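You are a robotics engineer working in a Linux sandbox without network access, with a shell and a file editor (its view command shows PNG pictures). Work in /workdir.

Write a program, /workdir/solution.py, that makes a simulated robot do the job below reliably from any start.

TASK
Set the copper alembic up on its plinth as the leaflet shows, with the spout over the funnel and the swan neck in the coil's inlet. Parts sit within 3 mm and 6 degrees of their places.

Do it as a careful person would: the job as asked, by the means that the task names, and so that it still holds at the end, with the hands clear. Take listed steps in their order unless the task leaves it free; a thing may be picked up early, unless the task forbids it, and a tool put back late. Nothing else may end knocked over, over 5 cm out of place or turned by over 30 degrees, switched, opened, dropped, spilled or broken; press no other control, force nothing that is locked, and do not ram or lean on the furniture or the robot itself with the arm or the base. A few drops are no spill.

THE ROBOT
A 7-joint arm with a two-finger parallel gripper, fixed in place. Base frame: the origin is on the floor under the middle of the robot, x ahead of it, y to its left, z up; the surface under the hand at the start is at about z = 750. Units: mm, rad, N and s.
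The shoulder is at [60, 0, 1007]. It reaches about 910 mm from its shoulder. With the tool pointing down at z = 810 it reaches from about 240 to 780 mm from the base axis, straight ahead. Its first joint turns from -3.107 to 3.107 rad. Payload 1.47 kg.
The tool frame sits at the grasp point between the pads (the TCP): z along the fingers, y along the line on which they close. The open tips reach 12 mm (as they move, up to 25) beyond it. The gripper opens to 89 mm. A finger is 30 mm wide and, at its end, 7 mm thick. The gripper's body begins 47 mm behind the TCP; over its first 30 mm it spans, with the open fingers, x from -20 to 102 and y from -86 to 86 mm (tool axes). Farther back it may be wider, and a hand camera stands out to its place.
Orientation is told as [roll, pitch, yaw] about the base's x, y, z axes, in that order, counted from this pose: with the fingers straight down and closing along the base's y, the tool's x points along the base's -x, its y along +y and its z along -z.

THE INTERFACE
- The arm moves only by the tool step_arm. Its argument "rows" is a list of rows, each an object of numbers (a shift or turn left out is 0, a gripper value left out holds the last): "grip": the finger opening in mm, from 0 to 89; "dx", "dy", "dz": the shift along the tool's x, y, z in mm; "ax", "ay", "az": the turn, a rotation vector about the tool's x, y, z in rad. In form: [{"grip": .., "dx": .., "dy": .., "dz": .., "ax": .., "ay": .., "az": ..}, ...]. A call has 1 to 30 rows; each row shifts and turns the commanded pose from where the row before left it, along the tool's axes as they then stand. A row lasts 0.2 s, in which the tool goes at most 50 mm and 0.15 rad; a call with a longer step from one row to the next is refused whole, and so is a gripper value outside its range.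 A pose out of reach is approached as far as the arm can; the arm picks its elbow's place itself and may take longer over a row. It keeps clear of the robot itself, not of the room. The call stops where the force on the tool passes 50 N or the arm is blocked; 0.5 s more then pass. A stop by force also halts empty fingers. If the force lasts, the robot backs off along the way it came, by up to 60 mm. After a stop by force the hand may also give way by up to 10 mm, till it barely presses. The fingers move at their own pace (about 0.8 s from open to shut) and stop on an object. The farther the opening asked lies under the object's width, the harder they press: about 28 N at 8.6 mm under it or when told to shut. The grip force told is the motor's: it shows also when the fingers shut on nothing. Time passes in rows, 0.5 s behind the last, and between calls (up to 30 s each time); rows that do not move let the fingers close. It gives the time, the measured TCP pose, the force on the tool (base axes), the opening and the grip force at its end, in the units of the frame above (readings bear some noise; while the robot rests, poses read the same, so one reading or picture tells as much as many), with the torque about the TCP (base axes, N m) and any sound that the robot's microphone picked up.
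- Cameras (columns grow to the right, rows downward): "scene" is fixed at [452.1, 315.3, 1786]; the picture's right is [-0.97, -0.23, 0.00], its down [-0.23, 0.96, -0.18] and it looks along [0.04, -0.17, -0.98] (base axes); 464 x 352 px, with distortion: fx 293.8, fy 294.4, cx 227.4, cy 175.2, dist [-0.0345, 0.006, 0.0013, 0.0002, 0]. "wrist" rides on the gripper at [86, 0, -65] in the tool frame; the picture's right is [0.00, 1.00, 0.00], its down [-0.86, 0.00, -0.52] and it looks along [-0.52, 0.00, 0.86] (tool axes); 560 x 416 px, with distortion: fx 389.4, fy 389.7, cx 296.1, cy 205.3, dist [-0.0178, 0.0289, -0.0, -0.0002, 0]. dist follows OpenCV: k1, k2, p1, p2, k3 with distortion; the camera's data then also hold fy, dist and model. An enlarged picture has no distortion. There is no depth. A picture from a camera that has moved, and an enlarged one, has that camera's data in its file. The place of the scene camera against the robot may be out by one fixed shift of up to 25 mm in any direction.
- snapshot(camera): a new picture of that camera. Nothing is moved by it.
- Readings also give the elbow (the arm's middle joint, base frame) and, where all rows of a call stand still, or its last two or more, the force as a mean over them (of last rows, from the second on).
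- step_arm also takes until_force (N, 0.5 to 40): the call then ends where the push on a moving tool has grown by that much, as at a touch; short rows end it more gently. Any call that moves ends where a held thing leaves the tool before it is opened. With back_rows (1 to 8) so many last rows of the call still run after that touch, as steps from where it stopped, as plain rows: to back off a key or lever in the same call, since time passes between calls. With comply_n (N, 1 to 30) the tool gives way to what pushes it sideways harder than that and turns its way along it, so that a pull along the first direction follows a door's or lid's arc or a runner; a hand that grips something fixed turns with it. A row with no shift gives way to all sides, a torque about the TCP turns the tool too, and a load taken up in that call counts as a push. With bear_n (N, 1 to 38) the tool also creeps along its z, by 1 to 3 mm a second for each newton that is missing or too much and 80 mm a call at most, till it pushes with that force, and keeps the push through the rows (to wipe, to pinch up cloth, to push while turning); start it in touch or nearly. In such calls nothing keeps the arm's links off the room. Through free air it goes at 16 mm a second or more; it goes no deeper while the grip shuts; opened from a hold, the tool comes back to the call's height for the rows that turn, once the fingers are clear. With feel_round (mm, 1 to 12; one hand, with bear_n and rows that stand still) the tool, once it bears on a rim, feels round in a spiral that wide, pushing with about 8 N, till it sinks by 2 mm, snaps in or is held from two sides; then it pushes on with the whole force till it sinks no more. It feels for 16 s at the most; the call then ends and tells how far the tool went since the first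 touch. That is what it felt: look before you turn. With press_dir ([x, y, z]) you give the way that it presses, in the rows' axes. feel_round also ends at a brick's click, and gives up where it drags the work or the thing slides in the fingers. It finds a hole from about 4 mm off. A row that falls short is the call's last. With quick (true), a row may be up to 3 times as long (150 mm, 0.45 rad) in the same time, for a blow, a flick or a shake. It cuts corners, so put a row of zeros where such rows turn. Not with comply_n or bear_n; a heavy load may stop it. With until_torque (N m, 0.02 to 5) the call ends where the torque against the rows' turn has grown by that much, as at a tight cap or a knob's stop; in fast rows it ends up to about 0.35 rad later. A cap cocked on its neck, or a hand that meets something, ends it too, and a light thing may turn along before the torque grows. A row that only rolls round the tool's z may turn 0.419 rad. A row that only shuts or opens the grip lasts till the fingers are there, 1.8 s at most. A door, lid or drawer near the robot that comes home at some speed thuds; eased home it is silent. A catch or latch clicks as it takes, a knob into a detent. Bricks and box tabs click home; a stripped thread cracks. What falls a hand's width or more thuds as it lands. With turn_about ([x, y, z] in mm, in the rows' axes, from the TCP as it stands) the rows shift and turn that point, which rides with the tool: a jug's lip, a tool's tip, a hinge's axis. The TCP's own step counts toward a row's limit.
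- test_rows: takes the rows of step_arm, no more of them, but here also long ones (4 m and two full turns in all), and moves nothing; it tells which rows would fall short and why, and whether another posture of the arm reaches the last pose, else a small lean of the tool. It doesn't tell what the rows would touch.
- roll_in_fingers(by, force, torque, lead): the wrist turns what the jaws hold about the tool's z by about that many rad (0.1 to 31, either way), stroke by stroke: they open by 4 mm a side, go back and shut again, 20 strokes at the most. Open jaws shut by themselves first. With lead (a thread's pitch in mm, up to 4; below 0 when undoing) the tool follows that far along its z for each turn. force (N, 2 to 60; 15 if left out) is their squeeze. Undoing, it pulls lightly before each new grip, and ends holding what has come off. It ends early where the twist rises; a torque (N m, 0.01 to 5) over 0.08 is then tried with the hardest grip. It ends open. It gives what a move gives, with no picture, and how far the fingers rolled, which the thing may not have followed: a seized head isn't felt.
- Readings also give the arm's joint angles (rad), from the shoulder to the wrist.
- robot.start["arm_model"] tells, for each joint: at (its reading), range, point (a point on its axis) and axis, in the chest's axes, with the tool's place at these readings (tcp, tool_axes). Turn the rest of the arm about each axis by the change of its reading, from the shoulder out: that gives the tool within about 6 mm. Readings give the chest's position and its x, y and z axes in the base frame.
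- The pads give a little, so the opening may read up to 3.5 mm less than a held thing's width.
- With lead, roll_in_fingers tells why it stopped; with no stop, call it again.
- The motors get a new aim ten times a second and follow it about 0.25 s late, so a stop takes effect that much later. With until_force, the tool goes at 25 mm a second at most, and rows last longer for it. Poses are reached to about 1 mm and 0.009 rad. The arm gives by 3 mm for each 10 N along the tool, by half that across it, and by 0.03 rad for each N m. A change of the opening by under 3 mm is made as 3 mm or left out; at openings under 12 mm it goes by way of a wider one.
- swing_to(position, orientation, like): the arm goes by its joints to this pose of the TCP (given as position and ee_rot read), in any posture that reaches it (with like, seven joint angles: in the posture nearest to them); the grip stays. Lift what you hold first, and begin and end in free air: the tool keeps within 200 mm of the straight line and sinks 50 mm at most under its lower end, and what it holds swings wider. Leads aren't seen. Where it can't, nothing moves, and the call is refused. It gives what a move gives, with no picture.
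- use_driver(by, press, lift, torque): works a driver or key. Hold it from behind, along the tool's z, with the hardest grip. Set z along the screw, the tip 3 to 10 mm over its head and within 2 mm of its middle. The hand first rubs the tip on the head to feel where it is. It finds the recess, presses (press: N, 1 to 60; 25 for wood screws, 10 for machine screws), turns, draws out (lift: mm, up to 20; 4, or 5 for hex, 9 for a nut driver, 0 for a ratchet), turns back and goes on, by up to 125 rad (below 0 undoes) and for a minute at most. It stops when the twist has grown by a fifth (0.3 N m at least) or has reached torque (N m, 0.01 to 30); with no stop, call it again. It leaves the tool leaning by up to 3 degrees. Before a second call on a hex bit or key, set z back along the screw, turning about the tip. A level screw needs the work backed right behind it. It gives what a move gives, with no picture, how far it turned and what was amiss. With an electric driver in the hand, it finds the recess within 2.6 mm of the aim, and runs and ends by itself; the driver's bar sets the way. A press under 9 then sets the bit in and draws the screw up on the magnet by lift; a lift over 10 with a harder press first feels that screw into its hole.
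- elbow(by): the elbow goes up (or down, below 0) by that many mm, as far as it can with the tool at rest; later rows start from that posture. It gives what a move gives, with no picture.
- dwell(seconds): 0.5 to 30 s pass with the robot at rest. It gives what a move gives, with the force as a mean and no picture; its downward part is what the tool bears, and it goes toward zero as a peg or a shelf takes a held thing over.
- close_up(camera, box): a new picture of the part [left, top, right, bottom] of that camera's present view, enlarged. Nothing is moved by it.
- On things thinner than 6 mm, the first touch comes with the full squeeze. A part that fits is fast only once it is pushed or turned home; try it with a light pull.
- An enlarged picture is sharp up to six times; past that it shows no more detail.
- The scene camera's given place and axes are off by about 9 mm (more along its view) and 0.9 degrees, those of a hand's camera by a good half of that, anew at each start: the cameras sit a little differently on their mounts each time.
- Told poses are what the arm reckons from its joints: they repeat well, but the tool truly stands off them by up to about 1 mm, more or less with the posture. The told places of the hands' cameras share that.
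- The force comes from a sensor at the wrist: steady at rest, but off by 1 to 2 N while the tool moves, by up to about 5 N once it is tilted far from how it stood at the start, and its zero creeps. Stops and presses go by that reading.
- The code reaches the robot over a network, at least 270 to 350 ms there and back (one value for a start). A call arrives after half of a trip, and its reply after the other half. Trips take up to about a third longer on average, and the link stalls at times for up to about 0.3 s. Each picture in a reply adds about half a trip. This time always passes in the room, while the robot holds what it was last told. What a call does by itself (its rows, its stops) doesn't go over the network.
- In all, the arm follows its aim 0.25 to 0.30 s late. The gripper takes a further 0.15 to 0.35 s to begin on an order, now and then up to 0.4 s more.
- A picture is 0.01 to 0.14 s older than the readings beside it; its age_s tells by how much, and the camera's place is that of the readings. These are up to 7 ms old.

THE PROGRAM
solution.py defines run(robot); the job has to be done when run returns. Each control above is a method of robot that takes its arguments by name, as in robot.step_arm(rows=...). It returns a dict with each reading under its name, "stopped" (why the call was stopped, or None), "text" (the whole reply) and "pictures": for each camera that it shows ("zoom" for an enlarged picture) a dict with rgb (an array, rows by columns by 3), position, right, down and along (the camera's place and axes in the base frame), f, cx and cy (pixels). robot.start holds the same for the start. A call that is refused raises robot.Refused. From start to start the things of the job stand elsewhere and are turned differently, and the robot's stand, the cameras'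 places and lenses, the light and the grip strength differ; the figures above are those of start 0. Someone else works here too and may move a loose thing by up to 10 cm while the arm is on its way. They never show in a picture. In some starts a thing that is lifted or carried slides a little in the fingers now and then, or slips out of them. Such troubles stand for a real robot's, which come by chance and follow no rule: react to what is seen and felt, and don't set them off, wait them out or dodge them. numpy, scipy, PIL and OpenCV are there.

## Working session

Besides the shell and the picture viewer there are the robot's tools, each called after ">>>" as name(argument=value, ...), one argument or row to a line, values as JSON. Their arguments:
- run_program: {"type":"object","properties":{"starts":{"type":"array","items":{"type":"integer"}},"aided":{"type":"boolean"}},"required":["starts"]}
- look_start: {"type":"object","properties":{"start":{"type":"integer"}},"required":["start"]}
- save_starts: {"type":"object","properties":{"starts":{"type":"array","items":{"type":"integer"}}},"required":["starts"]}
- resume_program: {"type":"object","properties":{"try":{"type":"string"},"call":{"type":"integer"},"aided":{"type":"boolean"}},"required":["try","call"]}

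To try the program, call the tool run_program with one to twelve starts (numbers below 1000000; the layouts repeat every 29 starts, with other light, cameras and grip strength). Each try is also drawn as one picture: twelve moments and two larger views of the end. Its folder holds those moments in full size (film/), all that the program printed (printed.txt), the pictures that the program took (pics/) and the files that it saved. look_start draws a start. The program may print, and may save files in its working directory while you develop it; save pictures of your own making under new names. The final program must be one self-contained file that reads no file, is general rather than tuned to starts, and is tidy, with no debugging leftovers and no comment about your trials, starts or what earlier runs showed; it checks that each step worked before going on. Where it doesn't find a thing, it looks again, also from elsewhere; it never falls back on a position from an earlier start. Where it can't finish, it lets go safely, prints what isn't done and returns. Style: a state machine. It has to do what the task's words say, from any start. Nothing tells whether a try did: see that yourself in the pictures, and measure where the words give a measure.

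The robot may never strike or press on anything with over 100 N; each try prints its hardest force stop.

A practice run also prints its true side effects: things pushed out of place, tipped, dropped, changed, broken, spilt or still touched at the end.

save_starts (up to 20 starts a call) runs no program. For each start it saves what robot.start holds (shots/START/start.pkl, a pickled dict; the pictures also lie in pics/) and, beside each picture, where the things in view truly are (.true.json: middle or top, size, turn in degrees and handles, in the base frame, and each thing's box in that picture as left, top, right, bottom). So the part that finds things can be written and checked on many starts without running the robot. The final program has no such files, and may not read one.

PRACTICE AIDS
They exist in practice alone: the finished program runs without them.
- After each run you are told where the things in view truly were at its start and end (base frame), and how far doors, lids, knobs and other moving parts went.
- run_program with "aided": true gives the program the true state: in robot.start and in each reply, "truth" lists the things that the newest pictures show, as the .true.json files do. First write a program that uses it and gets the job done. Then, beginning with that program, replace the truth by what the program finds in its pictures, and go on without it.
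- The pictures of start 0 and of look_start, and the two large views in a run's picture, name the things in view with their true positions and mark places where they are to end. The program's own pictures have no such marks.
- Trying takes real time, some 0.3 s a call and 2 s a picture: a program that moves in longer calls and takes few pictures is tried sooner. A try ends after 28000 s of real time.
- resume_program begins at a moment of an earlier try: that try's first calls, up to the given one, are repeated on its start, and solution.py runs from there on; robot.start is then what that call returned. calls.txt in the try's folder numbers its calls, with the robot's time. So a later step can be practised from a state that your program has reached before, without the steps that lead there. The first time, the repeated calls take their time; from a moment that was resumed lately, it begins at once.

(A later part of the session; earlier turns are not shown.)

```bash
cd /workdir && cat src/f_space.py src/g_arm.py src/h_board.py
```

```text
# ------------------------------------------------------- room and free routes

TRAVEL_ROOM, LEAST_ROOM = 22.0, 7.0


def sweep(start, end):
    """Tool poses along a straight line between two sets of joint angles."""
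    count = 2 + int(np.abs(end - start) @ (70, 70, 0, 50, 25, 25, 10))
    return [tool_at(joints) for joints in np.linspace(start, end, count)]


def strides(poses, shift_unit, turn_unit):
    """The way along a chain of poses, counted in shifts or turns, whichever is more."""
    poses = np.array(poses)
    shifts = np.linalg.norm(np.diff(poses[:, :3, 3], axis=0), axis=1)
    turns = np.linalg.norm(np.diff(poses[:, :3, :3], axis=0), axis=(1, 2)) / np.sqrt(2)
    return np.r_[0, np.cumsum(np.maximum(shifts / shift_unit, turns / turn_unit) + 1e-9)]


def within(points, centre, radius):
    away = points - centre
    return points[np.einsum("ij,ij->i", away, away) < radius ** 2]


class Space:
    """The room that the table, the bench beside it, the board and the given (shape, pose) pairs leave."""

    def __init__(self, board, things):
        self.board, self.things = board, [*things, (BENCH, board)]
        self.rim = apply(board, BOARD.edges(1000 * Z, 2.5)[:, :3])
        self.cloud = np.vstack([self.rim, *(apply(place, shape.skin) for shape, place in self.things)])
        self.tall = self.cloud[self.cloud[:, 2] > board[2, 3] + 15][::5]

    def around(self, centre):
        """The same room, known more finely close to a point and not at all beyond the hand's span."""
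        local = copy.copy(self)
        fine = np.vstack([self.rim, *(apply(place, shape.fine_skin) for shape, place in self.things)])
        local.cloud = np.r_[within(fine, centre, 55), within(self.cloud, centre, 120),
                            within(self.cloud[::3], centre, 280)]
        return local

    def above_ground(self, points):
        local = apply(inverse(self.board), points)
        return np.minimum(BOARD.distance(local), local[..., 2] - TABLE_Z)

    def hand_room(self, tool, gap):
        return hand(gap).room(apply(inverse(tool), self.cloud))

    def line_room(self, start, end):
        share = np.clip((self.tall - start) @ (end - start) / ((end - start) @ (end - start)), 0, 1)
        return np.linalg.norm(self.tall - start - share[:, None] * (end - start), axis=1).min(initial=200)

    def arm_room(self, links):
        return min(self.above_ground(links).min(), *map(self.line_room, links, links[1:])) - ARM_RADIUS

    def load_room(self, shape, place):
        points = within(self.cloud, apply(place, shape.middle), shape.radius + 50)
        return min(shape.distance(apply(inverse(place), points)).min(initial=50),
                   self.above_ground(apply(place, shape.skin)).min())

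    def room(self, tool, gap, load=None, links=None):
        """The least clearance of the robot and its load, a (shape, pose in the tool's frame) pair."""
        return min(self.hand_room(tool, gap), self.above_ground(apply(tool, hand(gap).corners)).min(),
                   self.arm_room(solve_arm(tool)[2][0] if links is None else links),
                   self.load_room(load[0], tool @ load[1]) if load else np.inf)

    def route(self, start, goal, gap, load=None):
        """A short and roomy chain of joint sweeps from one tool pose to another; empty if there is none."""
        ends = [(tool[:3, 3], self.room(tool, gap, load) - 2) for tool in (start, goal)]

        def length(a, b):
            leg = legs[a, b] = sweep(stops[a], stops[b])
            way, links, at, lack = strides(leg, 1, 1 / 170), solve_arm(leg)[2], 0, 0
            while at < way[-1]:
                k = np.searchsorted(way, at)
                need = min(TRAVEL_ROOM, *(room + 0.25 * np.linalg.norm(leg[k][:3, 3] - end) for end, room in ends))
                room = self.room(leg[k], gap, load, links[k])
                if room < min(need, LEAST_ROOM):
                    return np.inf
                lack = max(lack, need - room)
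                at += max(room - 0.5 * need, 0.5 * LEAST_ROOM)
            return lengths[a, b] + 100 * lack

        stops, legs = waypoints(start, goal), {}
        places = np.array([tool_at(joints)[:3, 3] for joints in stops])
        lengths = (40 + np.linalg.norm(places - places[:, None], axis=-1)
                   + 50 * np.linalg.norm(stops - stops[:, None], axis=-1))
        return [legs[pair] for pair in shortest_way(lengths, length)]


def shortest_way(lengths, measure):
    """The pairs of nodes on the shortest way from node 0 to node 1; none if there is no way.

    lengths holds lower bounds, and measure(a, b) gives a true length.
    """
    measured = set()
    while True:
        before, chain = dijkstra(lengths, indices=0, return_predecessors=True)[1], [1]
        while chain[0] > 0:
            chain.insert(0, before[chain[0]])
        pairs = list(itertools.pairwise(chain)) if chain[0] == 0 else []
        doubtful = [pair for pair in pairs if pair not in measured]
        if not doubtful:
            return pairs
        measured.add(doubtful[0])
        lengths[doubtful[0]] = measure(*doubtful[0])


def waypoints(start, goal):
    """Joint angles of two tool poses, then of raised and drawn-in poses round them."""
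    ends = solve_arm([start, goal])[0]
    between = tool_at(ends.mean(0))
    stops = list(ends)
    for tool, pulls in ((start, (0, 120)), (goal, (0, 120)), (between, (0, 200))):
        inward = -unit(tool[:3, 3] * (1, 1, 0))
        for lift, pull in itertools.product((0, 45, 110, 200, 330), pulls):
            joints, room, _ = solve_arm([pose(lift * Z + (pull + more) * inward) @ tool for more in range(0, 200, 25)])
            if (lift or pull) and room.max() > 0:
                stops.append(joints[np.argmax(room > 0)])
    return np.array(stops)
# ------------------------------------------------------------------ the robot


class Setback(Exception):
    """A step did not go as planned."""


class NoWay(Setback):
    """The arm has no free way to a pose."""


class Arm:
    """The robot's controls, with the pose that it was last told and its camera's true seat."""

    def __init__(self, robot):
        self.robot, self.reading = robot, robot.start
        self.aim, self.opening = tool_of(robot.start), OPEN
        self.mount, self.camera_offsets = np.eye(4), []

    @property
    def gap(self):
        return self.reading["finger_gap"]

    def swing(self, tool):
        """Go by the joints to a pose, in the posture that solve_arm gives."""
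        angles = Rotation.from_matrix(tool[:3, :3] @ TOOL_AT_REST).as_euler("xyz")
        self.reading = self.robot.swing_to(position=tool[:3, 3].tolist(), orientation=angles.tolist(),
                                           like=solve_arm(tool)[0][0].tolist())
        self.aim = tool_of(self.reading)

    def step(self, poses, **options):
        """Go through the poses, a row each; tell whether the last one was reached."""
        rows = rows_along([self.aim, *poses])
        for first in range(0, len(rows), 30):
            self.reading = self.robot.step_arm(rows=rows[first:first + 30], **options)
            if self.reading["stopped"]:
                self.aim = tool_of(self.reading)
                return False
        self.aim = poses[-1]
        return True

    def follow(self, legs, stride=45.0):
        """Run along chains of poses, easing in and out of each."""
        poses = []
        for leg in legs:
            way = strides(leg, stride, 0.135)
            count = int(way[-1]) + 3
            speeds = np.minimum(1, np.minimum(np.arange(count) + 1, np.arange(count, 0, -1)) / 3)
            for at in np.interp(np.cumsum(speeds) / speeds.sum() * way[-1], way, np.arange(len(leg))):
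                k = min(int(at), len(leg) - 2)
                poses.append(blend(leg[k], leg[k + 1], at - k))
        if not self.step(poses):
            raise Setback(f"the arm stopped: {self.reading['stopped']}")

    def glide(self, *tools, stride=15.0):
        """Move in straight lines."""
        self.follow(list(itertools.pairwise([self.aim, *tools])), stride)

    def feel(self, tool, force, stride=1.0):
        """Move slowly to a pose; tell whether something was touched on the way."""
        count = int(np.linalg.norm(tool[:3, 3] - self.aim[:3, 3]) / stride) + 1
        return not self.step([blend(self.aim, tool, (k + 1) / count) for k in range(count)], until_force=force)

    def trim(self, tool):
        """Take up the play that leaves the tool beside a pose."""
        for _ in range(3):
            self.aim = tool_of(self.reading)
            if np.hypot(*(self.aim - tool)[:2, 3]) > 0.35:
                self.step([tool])

    def creep(self, tool, force):
        """Feel along a line in stages, each of which makes up for the drift of the last."""
        start, count = self.aim, int(np.linalg.norm((tool - self.aim)[:3, 3]) / 12) + 1
        for k in range(count):
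            if self.feel(blend(start, tool, (k + 1) / count), force):
                return True
            self.aim = tool_of(self.reading)
        return False

    def grip(self, opening):
        if opening != self.opening:
            self.opening = opening
            self.reading = self.robot.step_arm(rows=[{"grip": float(opening)}])

    def view(self, picture):
        view = View(picture)
        view.told[:3, 3] -= np.mean(self.camera_offsets, axis=0)
        view.pose = view.told @ self.mount
        view.screens = [(hand(round(self.gap)), inverse(CAMERA @ self.mount))]
        return view

    def look(self):
        """A picture from the hand; its camera's place also tells the tool's pose most steadily."""
        picture = self.robot.snapshot(camera="wrist")["pictures"]["wrist"]
        self.camera_offsets.append(picture["position"] - (tool_of(self.reading) @ CAMERA)[:3, 3])
        view = self.view(picture)
        self.aim = view.told @ inverse(CAMERA)
        return view


def vantages(target, distance, lean, roll):
    """Reachable tool poses whose camera looks at a point, the nearest to a wish first.

    The fingers lean away from the robot; without a roll the camera is on their far side.
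    """
    bearing, wishes = np.arctan2(target[1], target[0]), []
    for more, aside, twist in itertools.product(np.arange(-4, 7) * 0.15, (0, -0.3, 0.3), (0, -0.4, 0.4, -0.8, 0.8)):
        tool = (turn(bearing * Z) @ turn(aside * X) @ turn((np.pi - lean - more) * Y)
                @ turn((np.pi + roll + twist) * Z))
        wishes.append((abs(more) + abs(aside) + 0.6 * abs(twist),
                       pose(target - apply(tool @ CAMERA, distance * Z)) @ tool))
    tools = np.array([tool for _, tool in sorted(wishes, key=lambda wish: wish[0])])
    return tools[solve_arm(tools)[1] > 0.05]
# ---------------------------------------------------------- finding the board

TABLE_HEIGHT = 750.0


def ground_grid(frame, low, high, cell, z):
    """The points of a level grid in a frame, as rows (y) by columns (x)."""
    xs, ys = np.meshgrid(np.arange(low[0], high[0], cell), np.arange(low[1], high[1], cell))
    return apply(frame, np.stack([xs, ys, np.full_like(xs, z)], -1))


def greenness(rgb):
    logs = np.log(rgb.astype(np.float32) + 6)
    return logs[..., 1] - logs[..., 0]


def spot_plinth(view):
    """The plinth's pose from one picture, as a dark slab on the green mat, or None."""
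    cell, frame = 3.0, shift(*view.pose[:2, 3], TABLE_HEIGHT - TABLE_Z)
    green, best = np.clip(greenness(view.rgb), -0.3, 0.3), (-np.inf, None)
    stamp = np.full((51, 111), 1 / (51 * 111 - 33 * 93), np.float32)
    stamp[9:-9, 9:-9] = -1 / (33 * 93)
    for angle in np.arange(0, np.pi, 0.06):
        grid = ground_grid(frame @ turn(angle * Z), (-650, -650), (650, 650), cell, 0)
        pixels = view.project(grid)
        score = cv2.filter2D(sample(green, pixels) * view.covers(pixels), -1, stamp)
        if score.max() > best[0]:
            best = score.max(), pose(grid.reshape(-1, 3)[score.argmax()]) @ turn(angle * Z)
    fits = [fit_pose([view], PLINTH, best[1] @ turn(flip * Z), (8, 8, 6, 0.01, 0.01, 0.04), (5, 3, 1.5, 1), 3.0)
            for flip in (0, np.pi)]
    place, fit = max(fits, key=lambda found: found[1].support)
    return place if best[0] > 0.3 and fit.support > 0.4 else None


def calibrate(views, guess):
    """The camera's seat on its mount and the poses of the board and the plinth."""
    def solution(values):
        plinth = guess @ nudge(values[6:12])
        return nudge(values[:6]), plinth @ nudge([*values[12:14], 0, 0, 0, values[14]]), plinth

    def poses_of(values):
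        mount, board, plinth = solution(values)
        return [(view.told @ mount, plinth if shape is PLINTH else board) for view, shape in pairs]

    pairs = list(itertools.product(views, (PLINTH, MAT_SHEET, HOLDERS)))
    leeway = (4, 4, 7, 0.01, 0.01, 0.01, 8, 8, 4, 0.002, 0.002, 0.02, 1, 1, 0.005)
    fit = fit_edges(pairs, poses_of, leeway, (7, 4, 2.5, 1.5, 0.8, 0.5, 0.4), 4.0)
    return *solution(fit.values), fit
```

```bash
cd /workdir && cat src/j_planning.py src/k_scene.py dev/hooks.py dev/sum.sh
```

```text
# ------------------------------------------------------------ planning grasps

BACK_OFF, LIFT, SLACK, TRANSFER_COST = 42.0, 25.0, 12.0, 2.5


def blindness(part, tool, width):
    """How little the hand's camera would show of the worst slide of a part between the pads."""
    eye = apply(tool, CAMERA[:3, 3])
    rows = part.shape.edges(eye, 3.0)
    points = apply(inverse(tool), rows[:, :3])
    sight = apply(inverse(CAMERA), points)
    shown = (np.abs(sight[:, :2]) < sight[:, 2:] * (0.65, 0.5)).all(1) & ~hand(width).hides(points, CAMERA[:3, 3])
    across = unit(np.cross(rows[:, 3:6], rows[:, :3] - eye)) @ tool[:3, :3]
    slopes = np.c_[across[:, [0, 2]], np.cross(points, across)[:, 1] / part.shape.radius][shown]
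    edge_on = part.flat * max(0, 1 - abs(eye[1]) / 40)
    return 0.3 / (0.3 + np.linalg.eigvalsh(slopes.T @ slopes)[0]) + 0.6 * edge_on


class Holds:
    """Ways to hold a part: tool poses in its frame, with their widths and costs."""

    def __init__(self, part, ways, least_room=2.0):
        self.part, self.least_room, self.sure = part, least_room, set()
        self.tools, self.widths, self.costs = map(np.array, zip(*ways))

    def confirm(self, k):
        """Reckon a hold's cost with the part's whole shape; tell whether that was done before."""
        if k in self.sure:
            return True
        self.sure.add(k)
        points, width = apply(inverse(self.tools[k]), self.part.shape.fine_skin), self.widths[k]
        if not hand(width + 1.5).room(points) or any(hand(width + SLACK).room(points + back * Z) < 3.5
                                                     for back in (0, 12, 24, 36)):
            self.costs[k] = np.inf
        else:
            self.costs[k] += blindness(self.part, self.tools[k], width)
        return False


@cache
def all_holds(name):
    """A part's holds; those with a long line of contact in the middle of the pads cost least."""
    part, ways = PARTS[name], []
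    for grip in part.grips:
        line, across, tip = unit(grip.line), np.array(grip.across or Y, float), fingertip(grip.width)
        contact = grip.middle + np.outer(np.linspace(-grip.half, grip.half, 41), line)
        square = pose(grip.middle, np.c_[np.cross(line, across), across, -line])
        turns = spins(2 if grip.across else ROUND, line, grip.middle)[:ROUND // part.folds]
        for lean, depth, aside in itertools.product(spins(36, Y), (0, 3, 6, 9, 13, 18), (0, -6, 6, -11, 11)):
            tool = square @ lean @ shift(aside, 0, depth - tip)
            x, _, z = apply(inverse(tool), contact).T
            length = 2 * grip.half * np.mean((np.abs(x) < 13.5) & (z < tip - 1.5) & (z > tip - 30))
            if length > 3:
                cost = grip.cost + 5 / min(length, 16) + 0.015 * abs(aside) + 0.01 * abs(depth - 9)
                ways += [(spun, grip.width, cost + 0.4 * (1 + spun[2, 2])) for spun in turns @ tool]
    return Holds(part, ways)


class Rest:
    """A pose at which a part rests, and what each hold costs there.

    The part fits sink mm deep into what bears it, and is free rise mm above its rest.
    """

    def __init__(self, holds, place, space, sink=0.0, rise=0.0):
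        self.holds, self.sink, self.rise = holds, sink, rise
        self.space = space.around(apply(place, holds.part.grips[0].middle))
        self.places = holds.part.alike(place)
        tools = self.places @ holds.tools[:, None]
        self.ground, self.costs = np.full((2, *tools.shape[:2]), np.inf)
        self.links, self.sure = np.zeros((*tools.shape[:2], 3, 4, 3)), np.zeros(tools.shape[:2], bool)
        for width in np.unique(holds.widths):
            which = (holds.widths == width)[:, None] & (tools[..., 2, 2] < 0.1)
            corners = np.r_[hand(width).corners[:8], hand(width + SLACK).corners]
            corners = corners @ tools[which, :3, :3].transpose(0, 2, 1) + tools[which, None, :3, 3]
            self.ground[which] = space.above_ground(corners).min(1)
        which = (self.ground > holds.least_room) & (self.ground < np.inf)
        joints, room, links = solve_arm(self.stations(tools[which]))
        room, joints = room.reshape(-1, 3).min(1), joints[::3]
        self.links[which] = links.reshape(-1, 3, 4, 3)
        self.costs[which] = np.where(room > 0.03, np.maximum(0, 0.5 - room) + np.abs(joints[:, [4, 6]]) @ (0.15, 0.05)
                                     + self.squeeze(self.ground[which]), np.inf)
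        self.best = self.costs.min(1)

    @staticmethod
    def squeeze(room):
        return 3 / np.minimum(room, 12)

    def stations(self, tool):
        """The tool at the part, backed off from it, and with the part lifted."""
        return np.stack([tool, tool @ shift(0, 0, -BACK_OFF), shift(0, 0, self.rise + LIFT) @ tool], -3)

    def spun(self, k):
        """Of the poses that are all the same to the part, the best for a hold."""
        return self.places[self.costs[k].argmin()]

    def confirm(self, k):
        """Reckon a hold's cost with all that stands round it; tell whether that was done before."""
        at = k, self.costs[k].argmin()
        if self.sure[at]:
            return True
        width, least, space, room = self.holds.widths[k], self.holds.least_room, self.space, self.ground[at]
        there, back, up = self.stations(self.spun(k) @ self.holds.tools[k])
        for tool, gap, spare in ((there, width + SLACK, 0), (there, width, 0), (back, width + SLACK, 4), (up, width, 2),
                                 ((there + back) / 2, width + SLACK, 0)):
            if room > least:
                room = min(room, space.hand_room(tool, gap) - spare)
        if room > least:
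            room = min(room, *(space.arm_room(links) - 5 for links in self.links[at]))
        self.costs[at] += self.squeeze(room) - self.squeeze(self.ground[at]) if room > least else np.inf
        self.sure[at], self.best[k] = True, self.costs[k].min()
        return False


@dataclass
class Transfer:
    """The first move of a plan: a hold, the part's pose before and after, and the whole plan's cost."""
    hold: np.ndarray
    width: float
    source: np.ndarray
    lift: float
    target: np.ndarray
    goal: Rest
    cost: float


def first_transfer(rests, direct=True):
    """The first step of the best way to bring a part from the first rest to the second, by way of any others."""
    holds = rests[0].holds

    def through(a, b):
        return TRANSFER_COST + holds.costs + rests[a].best + rests[b].best

    def measure(a, b):
        while True:
            costs = through(a, b)
            k = costs.argmin()
            if costs[k] == np.inf or (holds.confirm(k) and rests[a].confirm(k) and rests[b].confirm(k)):
                chosen[a, b] = k
                return costs[k]

    chosen, nodes = {}, range(len(rests))
    lengths = np.array([[through(a, b).min() for b in nodes] for a in nodes])
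    if not direct:
        lengths[0, 1] = np.inf
    way = shortest_way(lengths, measure)
    if not way:
        return None
    k, goal = chosen[way[0]], rests[way[0][1]]
    source = rests[0].places[0]
    spin = inverse(source) @ rests[0].spun(k)
    return Transfer(spin @ holds.tools[k], holds.widths[k], source, rests[0].rise + LIFT, goal.spun(k) @ inverse(spin), goal,
                    sum(lengths[pair] for pair in way))


def cheapest(rests):
    """The rest at which a part is best put down with its only hold, or None."""
    while rests:
        rest = min(rests, key=lambda option: option.best[0])
        if rest.best[0] == np.inf:
            return None
        if rest.confirm(0):
            return rest
# ------------------------------------------------------------------ the scene

HOLDER_DEPTH, PLAY, EASY_COST = 12.0, 0.3, 6.0


def rocked(shape, place):
    """The turn in which a shape comes to rest on level ground."""
    spokes = shape.skin.mean(0) - shape.skin
    for step in np.geomspace(0.1, 0.01, 16):
        options = [place, *(turn(step * heading(angle)) @ place for angle in np.arange(8) * np.pi / 4)]
        place = min(options, key=lambda option: (spokes @ option[2, :3]).max())
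    return pose(axes=place[:3, :3])


def nearest_alike(part, seat, place):
    return max(part.alike(seat), key=lambda alike: (alike * place)[:3, :3].sum())


def misfit(part, place, seat):
    """How far a part stands from a seat: sideways, in height and in angle."""
    away = apply(place, part.shape.middle) - apply(seat, part.shape.middle)
    angle = (angle_between(place[:3, 2], seat[:3, 2]) if part.folds == ROUND
             else np.linalg.norm(turn_between(place, nearest_alike(part, seat, place))))
    return np.hypot(*away[:2]), abs(away[2]), angle


class Scene:
    """Where the board, the plinth, the leaflet and the parts were last seen."""

    def __init__(self, board, plinth):
        self.board, self.plinth, self.leaflet, self.places = board, plinth, None, {}

    def seat(self, part):
        return self.plinth @ part.seat

    def seated(self, part):
        return part.name in self.places and np.less(misfit(part, self.places[part.name], self.seat(part)),
                                                    (3.0, 2.2, 0.09)).all()

    def near_seat(self, part, place):
        return np.less(misfit(part, place, self.seat(part))[:2], (12, part.sink + 12)).all()

    def to_do(self):
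        return [part for part in PARTS.values() if not self.seated(part)]

    def things(self, without=None):
        leaflet = (UNSEEN, self.board) if self.leaflet is None else (LEAFLET, self.leaflet)
        return [leaflet, (PLINTH, self.plinth), (HOLDERS, self.board),
                *((PARTS[name].shape, place) for name, place in self.places.items() if PARTS[name] is not without)]

    def space(self, without=None):
        return Space(self.board, self.things(without))

    def register(self, views, without):
        """Move the plinth and what is seated on it to where the pictures show them."""
        names = [part.name for part in PARTS.values() if part is not without and self.seated(part)]
        things = [(PLINTH, self.plinth), *((PARTS[name].shape, self.places[name]) for name in names)]
        motion, fit = fit_group(views, things, self.seat(without)[:3, 3], self.things(without)[3:])
        self.plinth = motion @ self.plinth
        self.places.update({name: motion @ self.places[name] for name in names})
        return fit

    def borne(self, part):
        """The motion that takes a part's seat to where its bearers stand, less what their play can make up."""
        wanted, found = [], []
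        for bearer in map(PARTS.get, part.bearers):
            mouth = bearer.shape.skin[:, 2].max() * Z
            wanted.append(apply(self.seat(bearer), mouth))
            away = (apply(self.places[bearer.name], mouth) - wanted[-1]) * (1, 1, 0)
            found.append(wanted[-1] + unit(away) * max(0, np.linalg.norm(away) - PLAY))
        motion = pose(found[0] - wanted[0]) if found else np.eye(4)
        if len(found) > 1:
            motion = motion @ turn(aligning(*((b - a) * (1, 1, 0) for a, b in (wanted, found))), wanted[0])
            motion = pose((found[1] - apply(motion, wanted[1])) * (0.25, 0.25, 0)) @ motion
        return motion

    def when_due(self, part):
        """The scene as it will be when it is a part's turn."""
        later = copy.deepcopy(self)
        for earlier in itertools.takewhile(lambda other: other is not part, self.to_do()):
            later.places[earlier.name] = self.seat(earlier)
        return later

    def source(self, part):
        place = self.places[part.name]
        rise = part.sink + part.covers if self.near_seat(part, place) else HOLDER_DEPTH
        return Rest(all_holds(part.name), place, self.space(part), rise=rise)

    def destination(self, holds):
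        part = holds.part
        return Rest(holds, self.seat(part), self.space(part), part.sink, part.sink + part.covers)

    def free_spots(self, part, space, count):
        """Roomy spots on the mat within easy reach."""
        edge = part.shape.radius + 5
        spots = ground_grid(self.board, (edge - 360, edge - 205), (360 - edge, 110 - edge), 15, MAT_Z).reshape(-1, 3)
        standing = space.cloud[len(space.rim):, :2]
        room = cKDTree(standing).query(spots[:, :2])[0] - part.shape.radius
        merit = np.where(room > 12, np.minimum(room, 70) - 0.12 * np.abs(np.hypot(*spots[:, :2].T) - 480), -np.inf)
        for _ in range(count):
            if merit.max() > -np.inf:
                best = spots[merit.argmax()]
                merit[np.linalg.norm(spots - best, axis=1) < 120] = -np.inf
                yield best

    def stages(self, holds, space):
        """Rests at which a part can be put down to be taken in another way."""
        part, place = holds.part, self.places[holds.part.name]
        turns = [*spins(1 if part.folds > 1 else 8)] if part.stands else []
        if place[2, 2] < 0.8:
            lying = place if place[2, 2] > -0.8 else turn(np.pi / 2 * X)
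            turns += [*spins(8) @ rocked(part.shape, lying)]
        rests = [Rest(holds, settled(self.board, part.shape, pose(spot - apply(turned, part.shape.middle)) @ turned), space)
                 for spot in self.free_spots(part, space, 2) for turned in turns]
        return rests + [Rest(holds, self.board @ seat, space, HOLDER_DEPTH, HOLDER_DEPTH) for seat in part.holder]

    def plan(self, part):
        """The next transfer that brings a part towards its seat, or None."""
        holds = all_holds(part.name)
        ends = [self.source(part), self.destination(holds)]
        transfer = first_transfer(ends)
        if transfer is None or transfer.cost > EASY_COST:
            transfer = first_transfer(ends + self.stages(holds, self.space(part)))
        return transfer

    def plan_ahead(self, part):
        """A transfer that puts a part aside now, to where it can be reached when it is due, or None."""
        holds, later = all_holds(part.name), self.when_due(part)
        space = Space(self.board, self.things(part) + later.things(part))
        return first_transfer([self.source(part), later.destination(holds), *self.stages(holds, space)], direct=False)

    def landing(self, part, transfer, hold, elsewhere):
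        """A transfer for a part that is in the hand: to its former target or else to a spare rest; or None."""
        holds, space = Holds(part, [(hold, transfer.width, 0.0)], least_room=1.0), self.space(part)
        former = Rest(holds, transfer.target, space, transfer.goal.sink, transfer.goal.rise)
        goal = not elsewhere and cheapest([former]) or cheapest(self.stages(holds, space))
        return goal and replace(transfer, hold=hold, target=goal.spun(0), goal=goal)
# ---- development hooks (never part of the final program)
import time as _time, pickle as _pickle, os as _os, traceback as _tb, sys as _sys
np.set_printoptions(precision=2, suppress=True, linewidth=220)
_LOG=open('log.txt','w'); _T0=_time.process_time(); _N=[0]; _JOB=[None]; _VIEWS=[]; _FITS=[]
def _log(*a):
    j=_JOB[0]; t=j.arm.reading['time_s'] if j else 0
    _LOG.write(f"{t:6.1f} #{_N[0]} "+' '.join(map(str,a))+'\n');_LOG.flush()
def _name(shape):
    for n,p in PARTS.items():
        if p.shape is shape: return n
    return {id(PLINTH):'plinth',id(HOLDERS):'holders',id(LEAFLET):'leaflet'}.get(id(shape),'?')
_look=Arm.look
def _look2(self):
    v=_look(self); v.number=len(_VIEWS); _VIEWS.append(v); return v
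_NAMES={'spirit burner':'burner','copper boiler':'boiler','copper column':'column','petal sieve':'sieve','onion helmet':'helmet','cooler pedestal':'pedestal','receiver phial':'phial','phial funnel':'funnel','cooling bucket':'bucket','cooling coil':'coil','swan neck pipe':'swan neck','dial thermometer':'thermometer'}
_TRUE={}
def _truth(r):
    t=r.get('truth') or []
    if isinstance(t,dict): t=[x for v in t.values() for x in v]
    j=_JOB[0]
    for x in t:
        n=_NAMES.get(x['name'],x['name']);c=np.array(x.get('centre') or x.get('top'),float)
        mine=j and j.part and j.part.name==n and j.grasped is not None
        if n in _TRUE and not mine and not _TRUE[n][3] and (np.linalg.norm(c-_TRUE[n][0])>2.5 or abs((x.get('tilt') or 0)-_TRUE[n][2])>4):
            _log(f"   MOVED {n} {_TRUE[n][0]} y{_TRUE[n][1]} t{_TRUE[n][2]} -> {c} y{x.get('yaw')} t{x.get('tilt')} (last seen {_TRUE[n][4]:.0f}) tcp{np.array(j.arm.reading['position'])}")
        _TRUE[n]=(c,x.get('yaw'),x.get('tilt') or 0,mine,j.arm.reading['time_s'] if j else 0)
class _Spy:
    def __init__(s,robot): s.r=robot; s.n=0; _truth(robot.start)
    def __getattr__(s,k):
        f=getattr(s.r,k)
        if k in('start','Refused'): return f
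        def call(**a):
            r=f(**a); s.n+=1; _N[0]=s.n
            if k=='snapshot': _truth(r)
            for w in ('thud','click','crack','sound'):
                if w in r['text']: _log('   SOUND',r['text'][max(0,r['text'].index(w)-60):][:160].replace('\n',' | ')); break
            return r
        return call
def _terr(n,pl):
    if n not in _TRUE or pl is None: return ''
    c,y,t=_TRUE[n][:3]
    return f"truth{c} y{y} t{t} err{apply(pl,PARTS[n].shape.middle)-c} myyaw{np.degrees(np.arctan2(pl[1,0],pl[0,0])):.0f} mytilt{np.degrees(angle_between(pl[:3,2],Z)):.0f}"
_print=print
def print(*a,**k):
    if 'file' not in k: _log('   PRINT',*a)
    _print(*a,**k)
_tc=tick_contrast
def tick_contrast(v,d):
    r=_tc(v,d);_log(f"   ticks v{v.number} {1000*r:.1f} cos {facing(d,v.pose[:3,3]):.2f}");return r
_find=Survey.find
def _find2(self,parts):
    r=_find(self,parts);_log('   found',[v.number for v in self.views],[(s.part.name,round(float(s.score),2),'?'*s.doubtful) for s in r] if len(parts)>1 else [(s.part.name,round(float(s.score),2),s.middle,_terr(s.part.name,s.place)) for s in r]);return r
Survey.find=_find2
Arm.look=_look2
_fit=fit_pose
def fit_pose(views,shape,guess,leeway,blurs,spacing=1.5,others=(),about=None):
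    place,fit=_fit(views,shape,guess,leeway,blurs,spacing,others,about)
    f=_sys._getframe(1); chain=[]
    while f and len(chain)<4: chain.append(f.f_code.co_name); f=f.f_back
    if not {'judge','<lambda>','spot_plinth'}&set(chain) and spacing!=3.0:
        k=len(_FITS)
        _FITS.append(dict(chain=chain,name=_name(shape),guess=guess,place=place,leeway=leeway,blurs=blurs,about=about,support=fit.support,
            views=[(v.number,v.pose,[(_name(s) if isinstance(s,Shape) else float(2*s.blocks[0,0,1]),p) for s,p in v.screens]) for v in views],others=[(_name(s),p) for s,p in others]))
        _log(f"   fit{k} {[c for c in chain if c not in('refit','fitted','<listcomp>')][0]:16s}{_name(shape):11s} v{[v.number for v in views]} sup {fit.support:.2f} n {fit.count:4.0f} d{fit.values[:3]} r{np.degrees(fit.values[3:])}")
    return place,fit
_feel=Arm.feel
def _feel2(self,tool,force,stride=1.0):
    f0=np.array(self.reading['ft_force']);t0=np.array(self.reading['torque'])
    r=_feel(self,tool,force,stride)
    _log(f"   feel touched={r} left{tool_of(self.reading)[:3,3]-tool[:3,3]} df{np.array(self.reading['ft_force'])-f0} {'' if not r or 'as much as was asked' in self.reading['stopped'] else self.reading['stopped']}")
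    return r
Arm.feel=_feel2
_step=Arm.step
def _step2(self,poses,**o):
    r=_step(self,poses,**o)
    if not r and not o: _log('   STOP',self.reading['text'][:400])
    return r
Arm.step=_step2
_grip=Arm.grip
def _grip2(self,o):
    before=self.opening;z=self.reading['position'][2];_grip(self,o)
    if o==0 or before==0: _log(f"   grip {o} gap {self.gap} force {self.reading['gripper_force']} f{np.array(self.reading['ft_force'])} dz {self.reading['position'][2]-z:.1f} q{np.array(self.reading['joint angles'])}")
Arm.grip=_grip2
_sw=Arm.swing
def _sw2(self,tool):
    t0=self.reading['time_s'];q0=np.array(self.reading['joint angles']);_sw(self,tool);q=np.array(self.reading['joint angles'])
    dq=q-solve_arm(tool)[0][0];e=self.aim[:3,3]-tool[:3,3]
    if _VERBOSE or np.abs(dq).max()>.15 or np.linalg.norm(e)>3 or self.reading['stopped']: _log(f"   swing {self.reading['time_s']-t0:.1f}s move {np.abs(q-q0).max():.2f} dq{dq} e{e} {self.reading['stopped']}")
Arm.swing=_sw2
_VERBOSE=False
_lal=Job.look_at_load; _INH=[None]
def _lal2(self,leeway,**k):
    try: return _lal(self,leeway,**k)
    finally:
        n=self.part.name
        if n in _TRUE and self.grasped is not None:
            c,y,t=_TRUE[n][:3];pl=self.arm.aim@self.grasped;loc=apply(inverse(self.arm.aim),c)
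            e=apply(inverse(self.arm.aim),apply(pl,self.part.shape.middle))-loc;mt=np.degrees(angle_between(pl[:3,2],Z))
            if _INH[0] and _INH[0][0] is self.transfer.source and np.linalg.norm(loc-_INH[0][1])>2: _log(f"   SLID {n} in tool frame {loc-_INH[0][1]} down={-self.arm.aim[2,:3]} gap {self.arm.gap} truth{c} t{t}")
            _INH[0]=(self.transfer.source,loc)
            if np.linalg.norm(e)>2.2 or abs(mt-t)>2: _log(f"   LOADERR {n} e(tool){e} tilt mine {mt:.1f} true {t}")
Job.look_at_load=_lal2
_fg=fit_group
def fit_group(views,things,about,others):
    m,fit=_fg(views,things,about,others);k=len(_FITS)
    _FITS.append(dict(chain=['group'],name=[_name(s) for s,_ in things],place=[m@p for _,p in things],guess=[p for _,p in things],about=about,support=fit.support,
            views=[(v.number,v.pose,[(_name(s) if isinstance(s,Shape) else float(2*s.blocks[0,0,1]),p) for s,p in v.screens]) for v in views],others=[(_name(s),p) for s,p in others]))
    _log(f"   fit{k} group {len(things)} v{[v.number for v in views]} sup {fit.support:.2f} n {fit.count:4.0f} d{fit.values[:3]} r{np.degrees(fit.values[3]):.2f} sd{fit.spread[:3]}")
    return m,fit
def _wrap(name):
    fn=getattr(Job,name)
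    def state(self,*a):
        _JOB[0]=self; name=='choose' or _log(name.upper(),self.part.name if self.part else '')
        try: r=fn(self,*a)
        except Exception as e:
            _log('   !!',repr(e)); raise
        t=self.transfer
        if r and r.__name__=='grasp':
            lean=lambda p:round(np.degrees(angle_between((p@t.hold)[:3,2],-Z)))
            _log(f"   plan cost {t.cost:.1f} w{t.width} lean {lean(t.source)}>{lean(t.target)} src{t.source[:3,3]} tilt {np.degrees(angle_between(t.source[:3,2],Z)):.0f} dst{t.target[:3,3]} tcp{t.hold[:3,3]}")
        if name=='inspect': _log('   seen',_terr(self.part.name,self.scene.places.get(self.part.name)))
        if name=='check':
            p=self.part;pl=self.scene.places.get(p.name)
            if pl is not None: _log(f"   placed off{apply(inverse(self.scene.seat(p)),pl[:3,3])} misfit{np.array(misfit(p,pl,self.scene.seat(p)))*(1,1,57.3)}",_terr(p.name,pl))
        if name=='survey':
            _log('   mount',self.arm.mount[:3,3],'plinth',self.scene.plinth[:3,3],'missing',[n for n in PARTS if n not in self.scene.places],self.awkward)
        return r
    state.__name__=name; setattr(Job,name,state)
for _n in 'find_plinth survey search choose inspect grasp carry insert release check recover set_down review finish give_up'.split():
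    if hasattr(Job,_n): _wrap(_n)
_run=run
def run(robot):
    try: _run(_Spy(robot))
    except Exception:
        _log(_tb.format_exc()); _print(_tb.format_exc()[-150:])
    j=_JOB[0]
    _pickle.dump(dict(views=[(cv2.imencode('.jpg',v.rgb,[cv2.IMWRITE_JPEG_QUALITY,97])[1],v.f,v.centre,v.told) for v in _VIEWS],fits=_FITS,mount=j.arm.mount,
        scene=j.scene and (j.scene.board,j.scene.plinth,j.scene.leaflet,j.scene.places)),open('out.pkl','wb'))
    _log('END cpu',round(_time.process_time()-_T0))
    if _TRUE and j.scene:
        pc,py=_TRUE['walnut plinth'][:2];P=pose((pc[0],pc[1],773))@turn(np.radians(py)*Z);out=[]
        for n,p in PARTS.items():
            c,y,t=_TRUE[n][:3];m=p.shape.middle*(0,0,1) if p.folds>1 or n in('coil','thermometer') else p.shape.middle
            d=np.linalg.norm(c-apply(P@p.seat,m));a=0 if p.folds==24 else (y-py+180/p.folds)%(360/p.folds)-180/p.folds
            out.append(f"{n[:4]} {d:.1f}"+(f"/{a:.0f}" if p.folds<24 else '')+(f" t{t}" if t>1 else ''))
        _log('FINAL',' '.join(out))
#!/bin/sh
# sh dev/sum.sh RUNNO
for d in /workdir/runs/$1_start*; do echo "== $(basename $d)"; grep "MOVED\|SOUND\|PRINT\|SLID\|LOADERR\|FINAL\|STOP\|Error" $d/log.txt | grep -v "alembic is set" | cut -c1-${2:-190} | head -${3:-14}; done
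```

```bash
cd /workdir && ls runs | tail -30; grep -l "left the tool" runs/*/log.txt; for f in $(grep -l "left the tool" runs/*/log.txt); do echo "=== $f"; grep -B6 -A3 "STOP.*left the tool" $f | cut -c1-260 | grep -v "fit[0-9]" ; done | head -120
```

```text
011_start130
011_start131
011_start134
011_start135
011_start141
011_start142
012_start1
012_start4
012_start5
013_start1
013_start4
013_start5
014_start4
015_start1
015_start2
015_start5
016_start1
017_start1
018_start1
018_start12
018_start2
018_start23
018_start26
018_start6
019_start209
019_start215
019_start217
019_start218
019_start226
019_start229
runs/018_start23/log.txt
runs/019_start215/log.txt
runs/019_start217/log.txt
runs/019_start218/log.txt
runs/019_start229/log.txt
=== runs/018_start23/log.txt
=== runs/019_start215/log.txt
=== runs/019_start217/log.txt
=== runs/019_start218/log.txt
=== runs/019_start229/log.txt
```

```bash
cd /workdir && cat src/i_survey.py
```

```text
# ---------------------------------------------------------- finding the parts

# Each material's colours against the mat's, as middle and spread of the
# logarithms of green, red over green and green over blue.
PALETTE = (
    (MAT, (-0.1, 0.0, 0.0), (0.3, 0.035, 0.035)),
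    (TABLE, (0.1, 0.235, 0.03), (0.25, 0.03, 0.035)),
    (BEECH, (-0.05, 0.31, 0.2), (0.25, 0.045, 0.05)),
    (WALNUT, (-0.45, 0.37, 0.08), (0.15, 0.03, 0.045)),
    (COPPER, (-0.6, 0.62, 0.38), (0.4, 0.17, 0.13)),
    (COPPER, (-1.3, 1.1, 0.7), (0.5, 0.3, 0.3)),
    (BRASS, (-0.05, 0.32, 0.52), (0.35, 0.07, 0.2)),
    (IRON, (-0.95, 0.12, -0.07), (0.3, 0.05, 0.05)),
    (STEEL, (0.0, 0.135, -0.07), (0.28, 0.04, 0.035)),
    (AMBER, (-0.8, 0.42, 0.07), (0.35, 0.17, 0.08)),
    (PAPER, (0.0, 0.15, 0.03), (0.25, 0.035, 0.035)))


@dataclass
class Sighting:
    part: Part
    place: np.ndarray
    score: float
    doubtful: bool = False

    @cached_property
    def middle(self):
        return apply(self.place, self.part.shape.skin.mean(0))


def tints_of(view):
    logs = np.log(cv2.GaussianBlur(view.rgb, (0, 0), 0.8).astype(np.float32) + 6)
    return np.stack([logs[..., 1], logs[..., 0] - logs[..., 1], logs[..., 1] - logs[..., 2]], -1)


def mat_tint(views, board):
    """The mat's colour in the pictures."""
    grid = ground_grid(board, (-360, -205), (360, 110), 6, MAT_Z)
    mat = np.vstack([sample(tints_of(view), view.project(grid))[view.covers(view.project(grid))] for view in views])
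    return np.median(mat[mat[:, 1] < np.percentile(mat[:, 1], 10) + 0.05], axis=0)


def materials(view, mat):
    """How likely each pixel is to show each material."""
    tints = tints_of(view) - mat
    odds = np.zeros((10, *tints.shape[:2]), np.float32)
    for material, middle, spread in PALETTE:
        misfit = (((tints - np.float32(middle)) / np.float32(spread)) ** 2).sum(-1)
        odds[material] += (1 + misfit / 8) ** -5.5 / np.prod(spread)
    return odds / odds.sum(0)


def blot(size, pixels, radius):
    """A mask that joins dense points into their silhouette."""
    mask = np.zeros(size[::-1], np.uint8)
    columns, rows = np.round(pixels[((pixels >= 0) & (pixels < np.subtract(size, 1))).all(1)]).astype(int).T
    mask[rows, columns] = 1
    return cv2.morphologyEx(mask, cv2.MORPH_CLOSE, disc(radius))


def cut(image, corner, size):
    """A window of an image, which may reach beyond it."""
    return cv2.warpAffine(image, np.float32([[1, 0, -corner[0]], [0, 1, -corner[1]]]), tuple(map(int, size)),
                          flags=cv2.INTER_NEAREST)


def disc(radius):
    return cv2.getStructuringElement(cv2.MORPH_ELLIPSE, (2 * round(radius) + 1,) * 2)


def resting_tilts(part):
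    """The tilts about its x axis at which a part is looked for."""
    return np.radians([0, 90, -90] if part.flat else [0, 68, 90, 112, 180] + [-68, -90, -112] * (part.folds == 1))


def settled(board, shape, place):
    """The pose, raised or lowered till the shape touches the table, the board or the plinth."""
    points = apply(inverse(board) @ place, shape.skin)
    ground = np.where(BOARD.distance(points * (1, 1, 0) + (TABLE_Z + 4) * Z) < 0, MAT_Z, TABLE_Z)
    ground[(np.abs(points[:, :2]) < PLINTH.solids[0].half[:2]).all(1)] = 0
    return pose((ground - points[:, 2]).max() * Z) @ place


class Survey:
    """Pictures of the board, and the search for things in them."""

    CELL, LOW, HIGH = 2.5, (-500, -300), (480, 380)

    def __init__(self, views, board, mat):
        self.views, self.board = views, board
        self.materials = [materials(view, mat) for view in views]
        self.seen = []
        for view, odds in zip(views, self.materials):
            pixels = np.stack(np.meshgrid(*(np.arange(0, n, 4) + 2 for n in view.size)), -1)
            fingers = view.screened(view.pose[:3, 3] + 300 * view.rays(pixels).reshape(-1, 3))
            fingers = cv2.dilate(fingers.reshape(pixels.shape[:2]).astype(np.uint8), disc(1))
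            grey = (sample(cv2.blur(odds[[STEEL, PAPER, IRON]].sum(0), (5, 5)), pixels) > 0.4).astype(np.uint8)
            floor = cv2.morphologyEx(grey, cv2.MORPH_OPEN, disc(12 * view.f / (view.pose[2, 3] - TABLE_HEIGHT)))
            self.seen.append(1 - cv2.resize((fingers | floor).astype(np.float32), tuple(view.size)))
        self.explain(BENCH, board)

    @staticmethod
    def silhouette(view, shape, place):
        """A shape's mask in a picture: its corner, the mask and the pixels per mm."""
        scale = view.f / np.linalg.norm(apply(place, shape.middle) - view.pose[:3, 3])
        pixels = view.project(apply(place, shape.skin))
        low = np.floor(np.clip(pixels.min(0), -view.size, view.size) - 10 * scale).astype(int)
        high = np.clip(pixels.max(0) + 10 * scale, low + 2, 2 * view.size).astype(int)
        return low, blot(high - low, pixels - low, shape.grain * scale), scale

    def explain(self, shape, place, margin=2.0):
        """Take a thing as known, so that it is not mistaken for another."""
        for view, seen in zip(self.views, self.seen):
            corner, mask, scale = self.silhouette(view, shape, place)
            seen *= 1 - cut(cv2.dilate(mask, disc(margin * scale)), -corner, view.size)

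    def chart(self, colours, z, masked=True):
        """A level map of how likely the given materials are, over all pictures."""
        grid, total, weight = ground_grid(self.board, self.LOW, self.HIGH, self.CELL, z), 0, 0.3
        for view, odds, seen in zip(self.views, self.materials, self.seen):
            pixels = view.project(grid)
            shown = view.covers(pixels) * (sample(seen, pixels) if masked else 1)
            total, weight = total + shown * sample(odds[colours].sum(0), pixels), weight + shown
        return (total / weight).astype(np.float32), grid

    def stamp(self, points):
        """A filter that answers to the points' outline seen from above."""
        half = int(np.abs(points[:, :2]).max() / self.CELL) + 8
        inside = blot((2 * half + 1,) * 2, points[:, :2] / self.CELL + half, 2)
        around = cv2.dilate(inside, disc(6)) - cv2.dilate(inside, disc(1))
        return (inside / inside.sum() - around / around.sum()).astype(np.float32)

    def guesses(self, part, tilt, count):
        """Likely poses of a part that rests at a tilt."""
        headings = [0.0] if part.folds > 1 and not np.sin(tilt).round(2) else np.arange(24) * np.pi / 12
        turns = [turn(angle * Z) @ turn(tilt * X) @ pose(-part.shape.skin.mean(0)) for angle in headings]
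        chart, grid = self.chart(part.colours, MAT_Z - apply(turns[0], part.shape.skin)[:, 2].min())
        scores = np.array([cv2.filter2D(chart, -1, self.stamp(apply(turned, part.shape.skin)),
                                        borderType=cv2.BORDER_CONSTANT) for turned in turns])
        best = scores.max(0)
        for _ in range(count):
            row, column = np.unravel_index(best.argmax(), best.shape)
            if best[row, column] < 0.1:
                return
            cv2.circle(best, (int(column), int(row)), round(28 / self.CELL), 0, -1)
            local, here = apply(inverse(self.board), grid[row, column]), scores[:, row, column]
            outward = local * (1, 1, 0) - np.clip(local, (-345, -190, 0), (345, 95, 0))
            leans = [np.eye(4)]
            if 8 < np.linalg.norm(outward) < 55:
                leans.append(turn(0.28 * np.cross(Z, unit(outward))))
            crests = np.flatnonzero((here >= np.roll(here, 1)) & (here >= np.roll(here, -1)))
            crests = crests[np.argsort(-here[crests])][:3]
            for k, lean in itertools.product({*crests, (crests[0] + 12) % len(turns)}, leans):
                yield settled(self.board, part.shape, self.board @ pose(local) @ lean @ turns[k])

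    def likeness(self, part, place, slides):
        """How well a part's silhouettes cover the pixels of its colours, for each of a grid of slides."""
        middle, common, either = apply(place, part.shape.middle), 0 * slides[..., 0], 1.0
        for view, odds, seen in zip(self.views, self.materials, self.seen):
            if view.covers(view.project(middle)):
                corner, mask, scale = self.silhouette(view, part.shape, place)
                pad = int(2 * slides.max() * scale) + 1
                window = corner - pad, np.add(mask.shape[::-1], 2 * pad)
                shown = cut(seen, *window)
                likely = shown * sum(cut(odds[colour], *window) for colour in part.colours)
                moves = view.project(middle + slides) - view.project(middle) + pad
                inside, around, area = (
                    sample(cv2.matchTemplate(image, stamp.astype(np.float32), cv2.TM_CCORR), moves)
                    for image, stamp in ((likely, mask), (likely, cv2.dilate(mask, disc(7 * scale)) - mask),
                                         (shown, mask)))
                common, either = common + inside, either + area + around + 0.03 * mask.sum()
        return (common / either).ravel()

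    def align(self, part, place, views=()):
        """Slide a part to where it best covers its colours, and lies on the edges of any given pictures."""
        slides = ground_grid(np.eye(4), (-12, -12), (12.1, 12.1), 1.5, 0)
        scores, slides = self.likeness(part, place, slides), slides.reshape(-1, 3)
        if views:
            scores = scores * sum(edginess(view, part.shape, place, slides) for view in views)
        return Sighting(part, pose(slides[scores.argmax()]) @ place, scores.max())

    def spin(self, part, place):
        """Turn a part about its axis till each of its solids lies on its own colour."""
        places = place @ np.array([turn(angle * Z) for angle in np.arange(72) * np.pi / 36])
        scores = np.zeros(len(places))
        for solid in part.shape.solids:
            points = np.array([apply(turned, solid.skin(6.0)) for turned in places])
            for view, odds, seen in zip(self.views, self.materials, self.seen):
                pixels = view.project(points)
                scores += ((sample(odds[solid.colour], pixels) - 0.3) * sample(seen, pixels) * view.covers(pixels)).mean(1)
        return places[scores.argmax()]

    def judge(self, rough):
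        """Fit a sighting to the pictures' edges and score it by edges and colours."""
        part, place = rough.part, rough.place
        if part.folds == 1 and not part.flat and place[2, 2] > 0.8:
            place = self.spin(part, place)
        views = [view for view in self.views
                 if view.covers(view.project(rough.middle), 10) and not view.screened(rough.middle[None])[0]]
        views = sorted(views, key=lambda view: np.linalg.norm(view.pose[:3, 3] - rough.middle))[:4]
        place = self.align(part, place, views).place
        place, fit = fit_pose(views, part.shape, place, (2.5, 2.5, 2, 0.1, 0.1, 0.15), (2.2, 1.4, 0.8), 2.5)
        odds = 1 - 0.06 * (1 - rough.place[2, 2])
        return Sighting(part, place, odds * np.sqrt(fit.support * self.likeness(part, place, np.zeros((1, 1, 3)))[0]))

    def spots(self, parts):
        """For each spot where something lies, the best sighting of each part that it may be."""
        rough = [self.align(part, guess) for part in parts for tilt in resting_tilts(part)
                 for guess in self.guesses(part, tilt, 2 + sum(other.colours[0] in part.colours for other in parts))]
        rough.sort(key=lambda sighting: -sighting.score)
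        while rough and rough[0].score > 0.27:
            near = [np.linalg.norm(sighting.middle - rough[0].middle) < 28 for sighting in rough]
            here, spot = list(itertools.compress(rough, near)), {}
            rough = [sighting for sighting, taken in zip(rough, near) if not taken]
            for part in parts:
                likely = [sighting for sighting in here
                          if sighting.part is part and sighting.score > 0.7 * here[0].score]
                upright = [sighting for sighting in likely if sighting.place[2, 2] > 0.9]
                fallen = [sighting for sighting in likely if sighting.place[2, 2] <= 0.9
                          and sighting.score > 0.9 * likely[0].score]
                if likely:
                    best, *rivals = sorted(map(self.judge, upright[:3] + fallen[:4]), key=lambda s: -s.score)
                    best.doubtful = any(rival.score > 0.9 * best.score and rival.place[:3, 2] @ best.place[:3, 2] < 0.8
                                        for rival in rivals)
                    spot[part.name] = best
            yield spot

    def leaflet(self):
        """The leaflet's pose, from where its foot ends the table's bare wood."""
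        chart, grid = self.chart([STEEL, PAPER], TABLE_Z, masked=False)
        bare = self.chart([TABLE], TABLE_Z, masked=False)[0]
        best, half = (-np.inf, None), 100
        cells = (np.stack(np.meshgrid(*[np.arange(-half, half + 1)] * 2, [0]), -1)[:, :, 0]) * self.CELL
        for angle in np.arange(-0.6, 0.61, 0.03):
            x, y, _ = np.moveaxis(apply(turn(-angle * Z), cells), -1, 0)
            inside = (np.abs(x) < 210) & (y > 0) & (y < 20)
            around = (np.abs(x) < 250) & (np.abs(y) < 20) & ~inside
            score = cv2.filter2D(chart - bare, -1, (inside / inside.sum() - around / around.sum()).astype(np.float32),
                                 borderType=cv2.BORDER_CONSTANT)
            score[apply(inverse(self.board), grid)[..., 1] < 120] = -1
            if score.max() > best[0]:
                best = score.max(), pose(grid.reshape(-1, 3)[score.argmax()], self.board[:3, :3]) @ turn(angle * Z)
        leeway = (8, 8, 0.1, 1e-3, 1e-3, 0.03)
        return fit_pose(self.views, LEAFLET, best[1], leeway, (12, 8, 5, 3, 1.5), 6.0)[0]

    def find(self, parts):
        """Sightings of those of the parts that the pictures show, each on a spot of its own."""
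        spots = list(self.spots(parts))
        scores = np.array([[spot[part.name].score if part.name in spot else 0 for spot in spots] for part in parts])
        return [spots[k][parts[row].name]
                for row, k in zip(*linear_sum_assignment(np.maximum(scores, 0.33), maximize=True))
                if scores[row, k] > 0.36]
```

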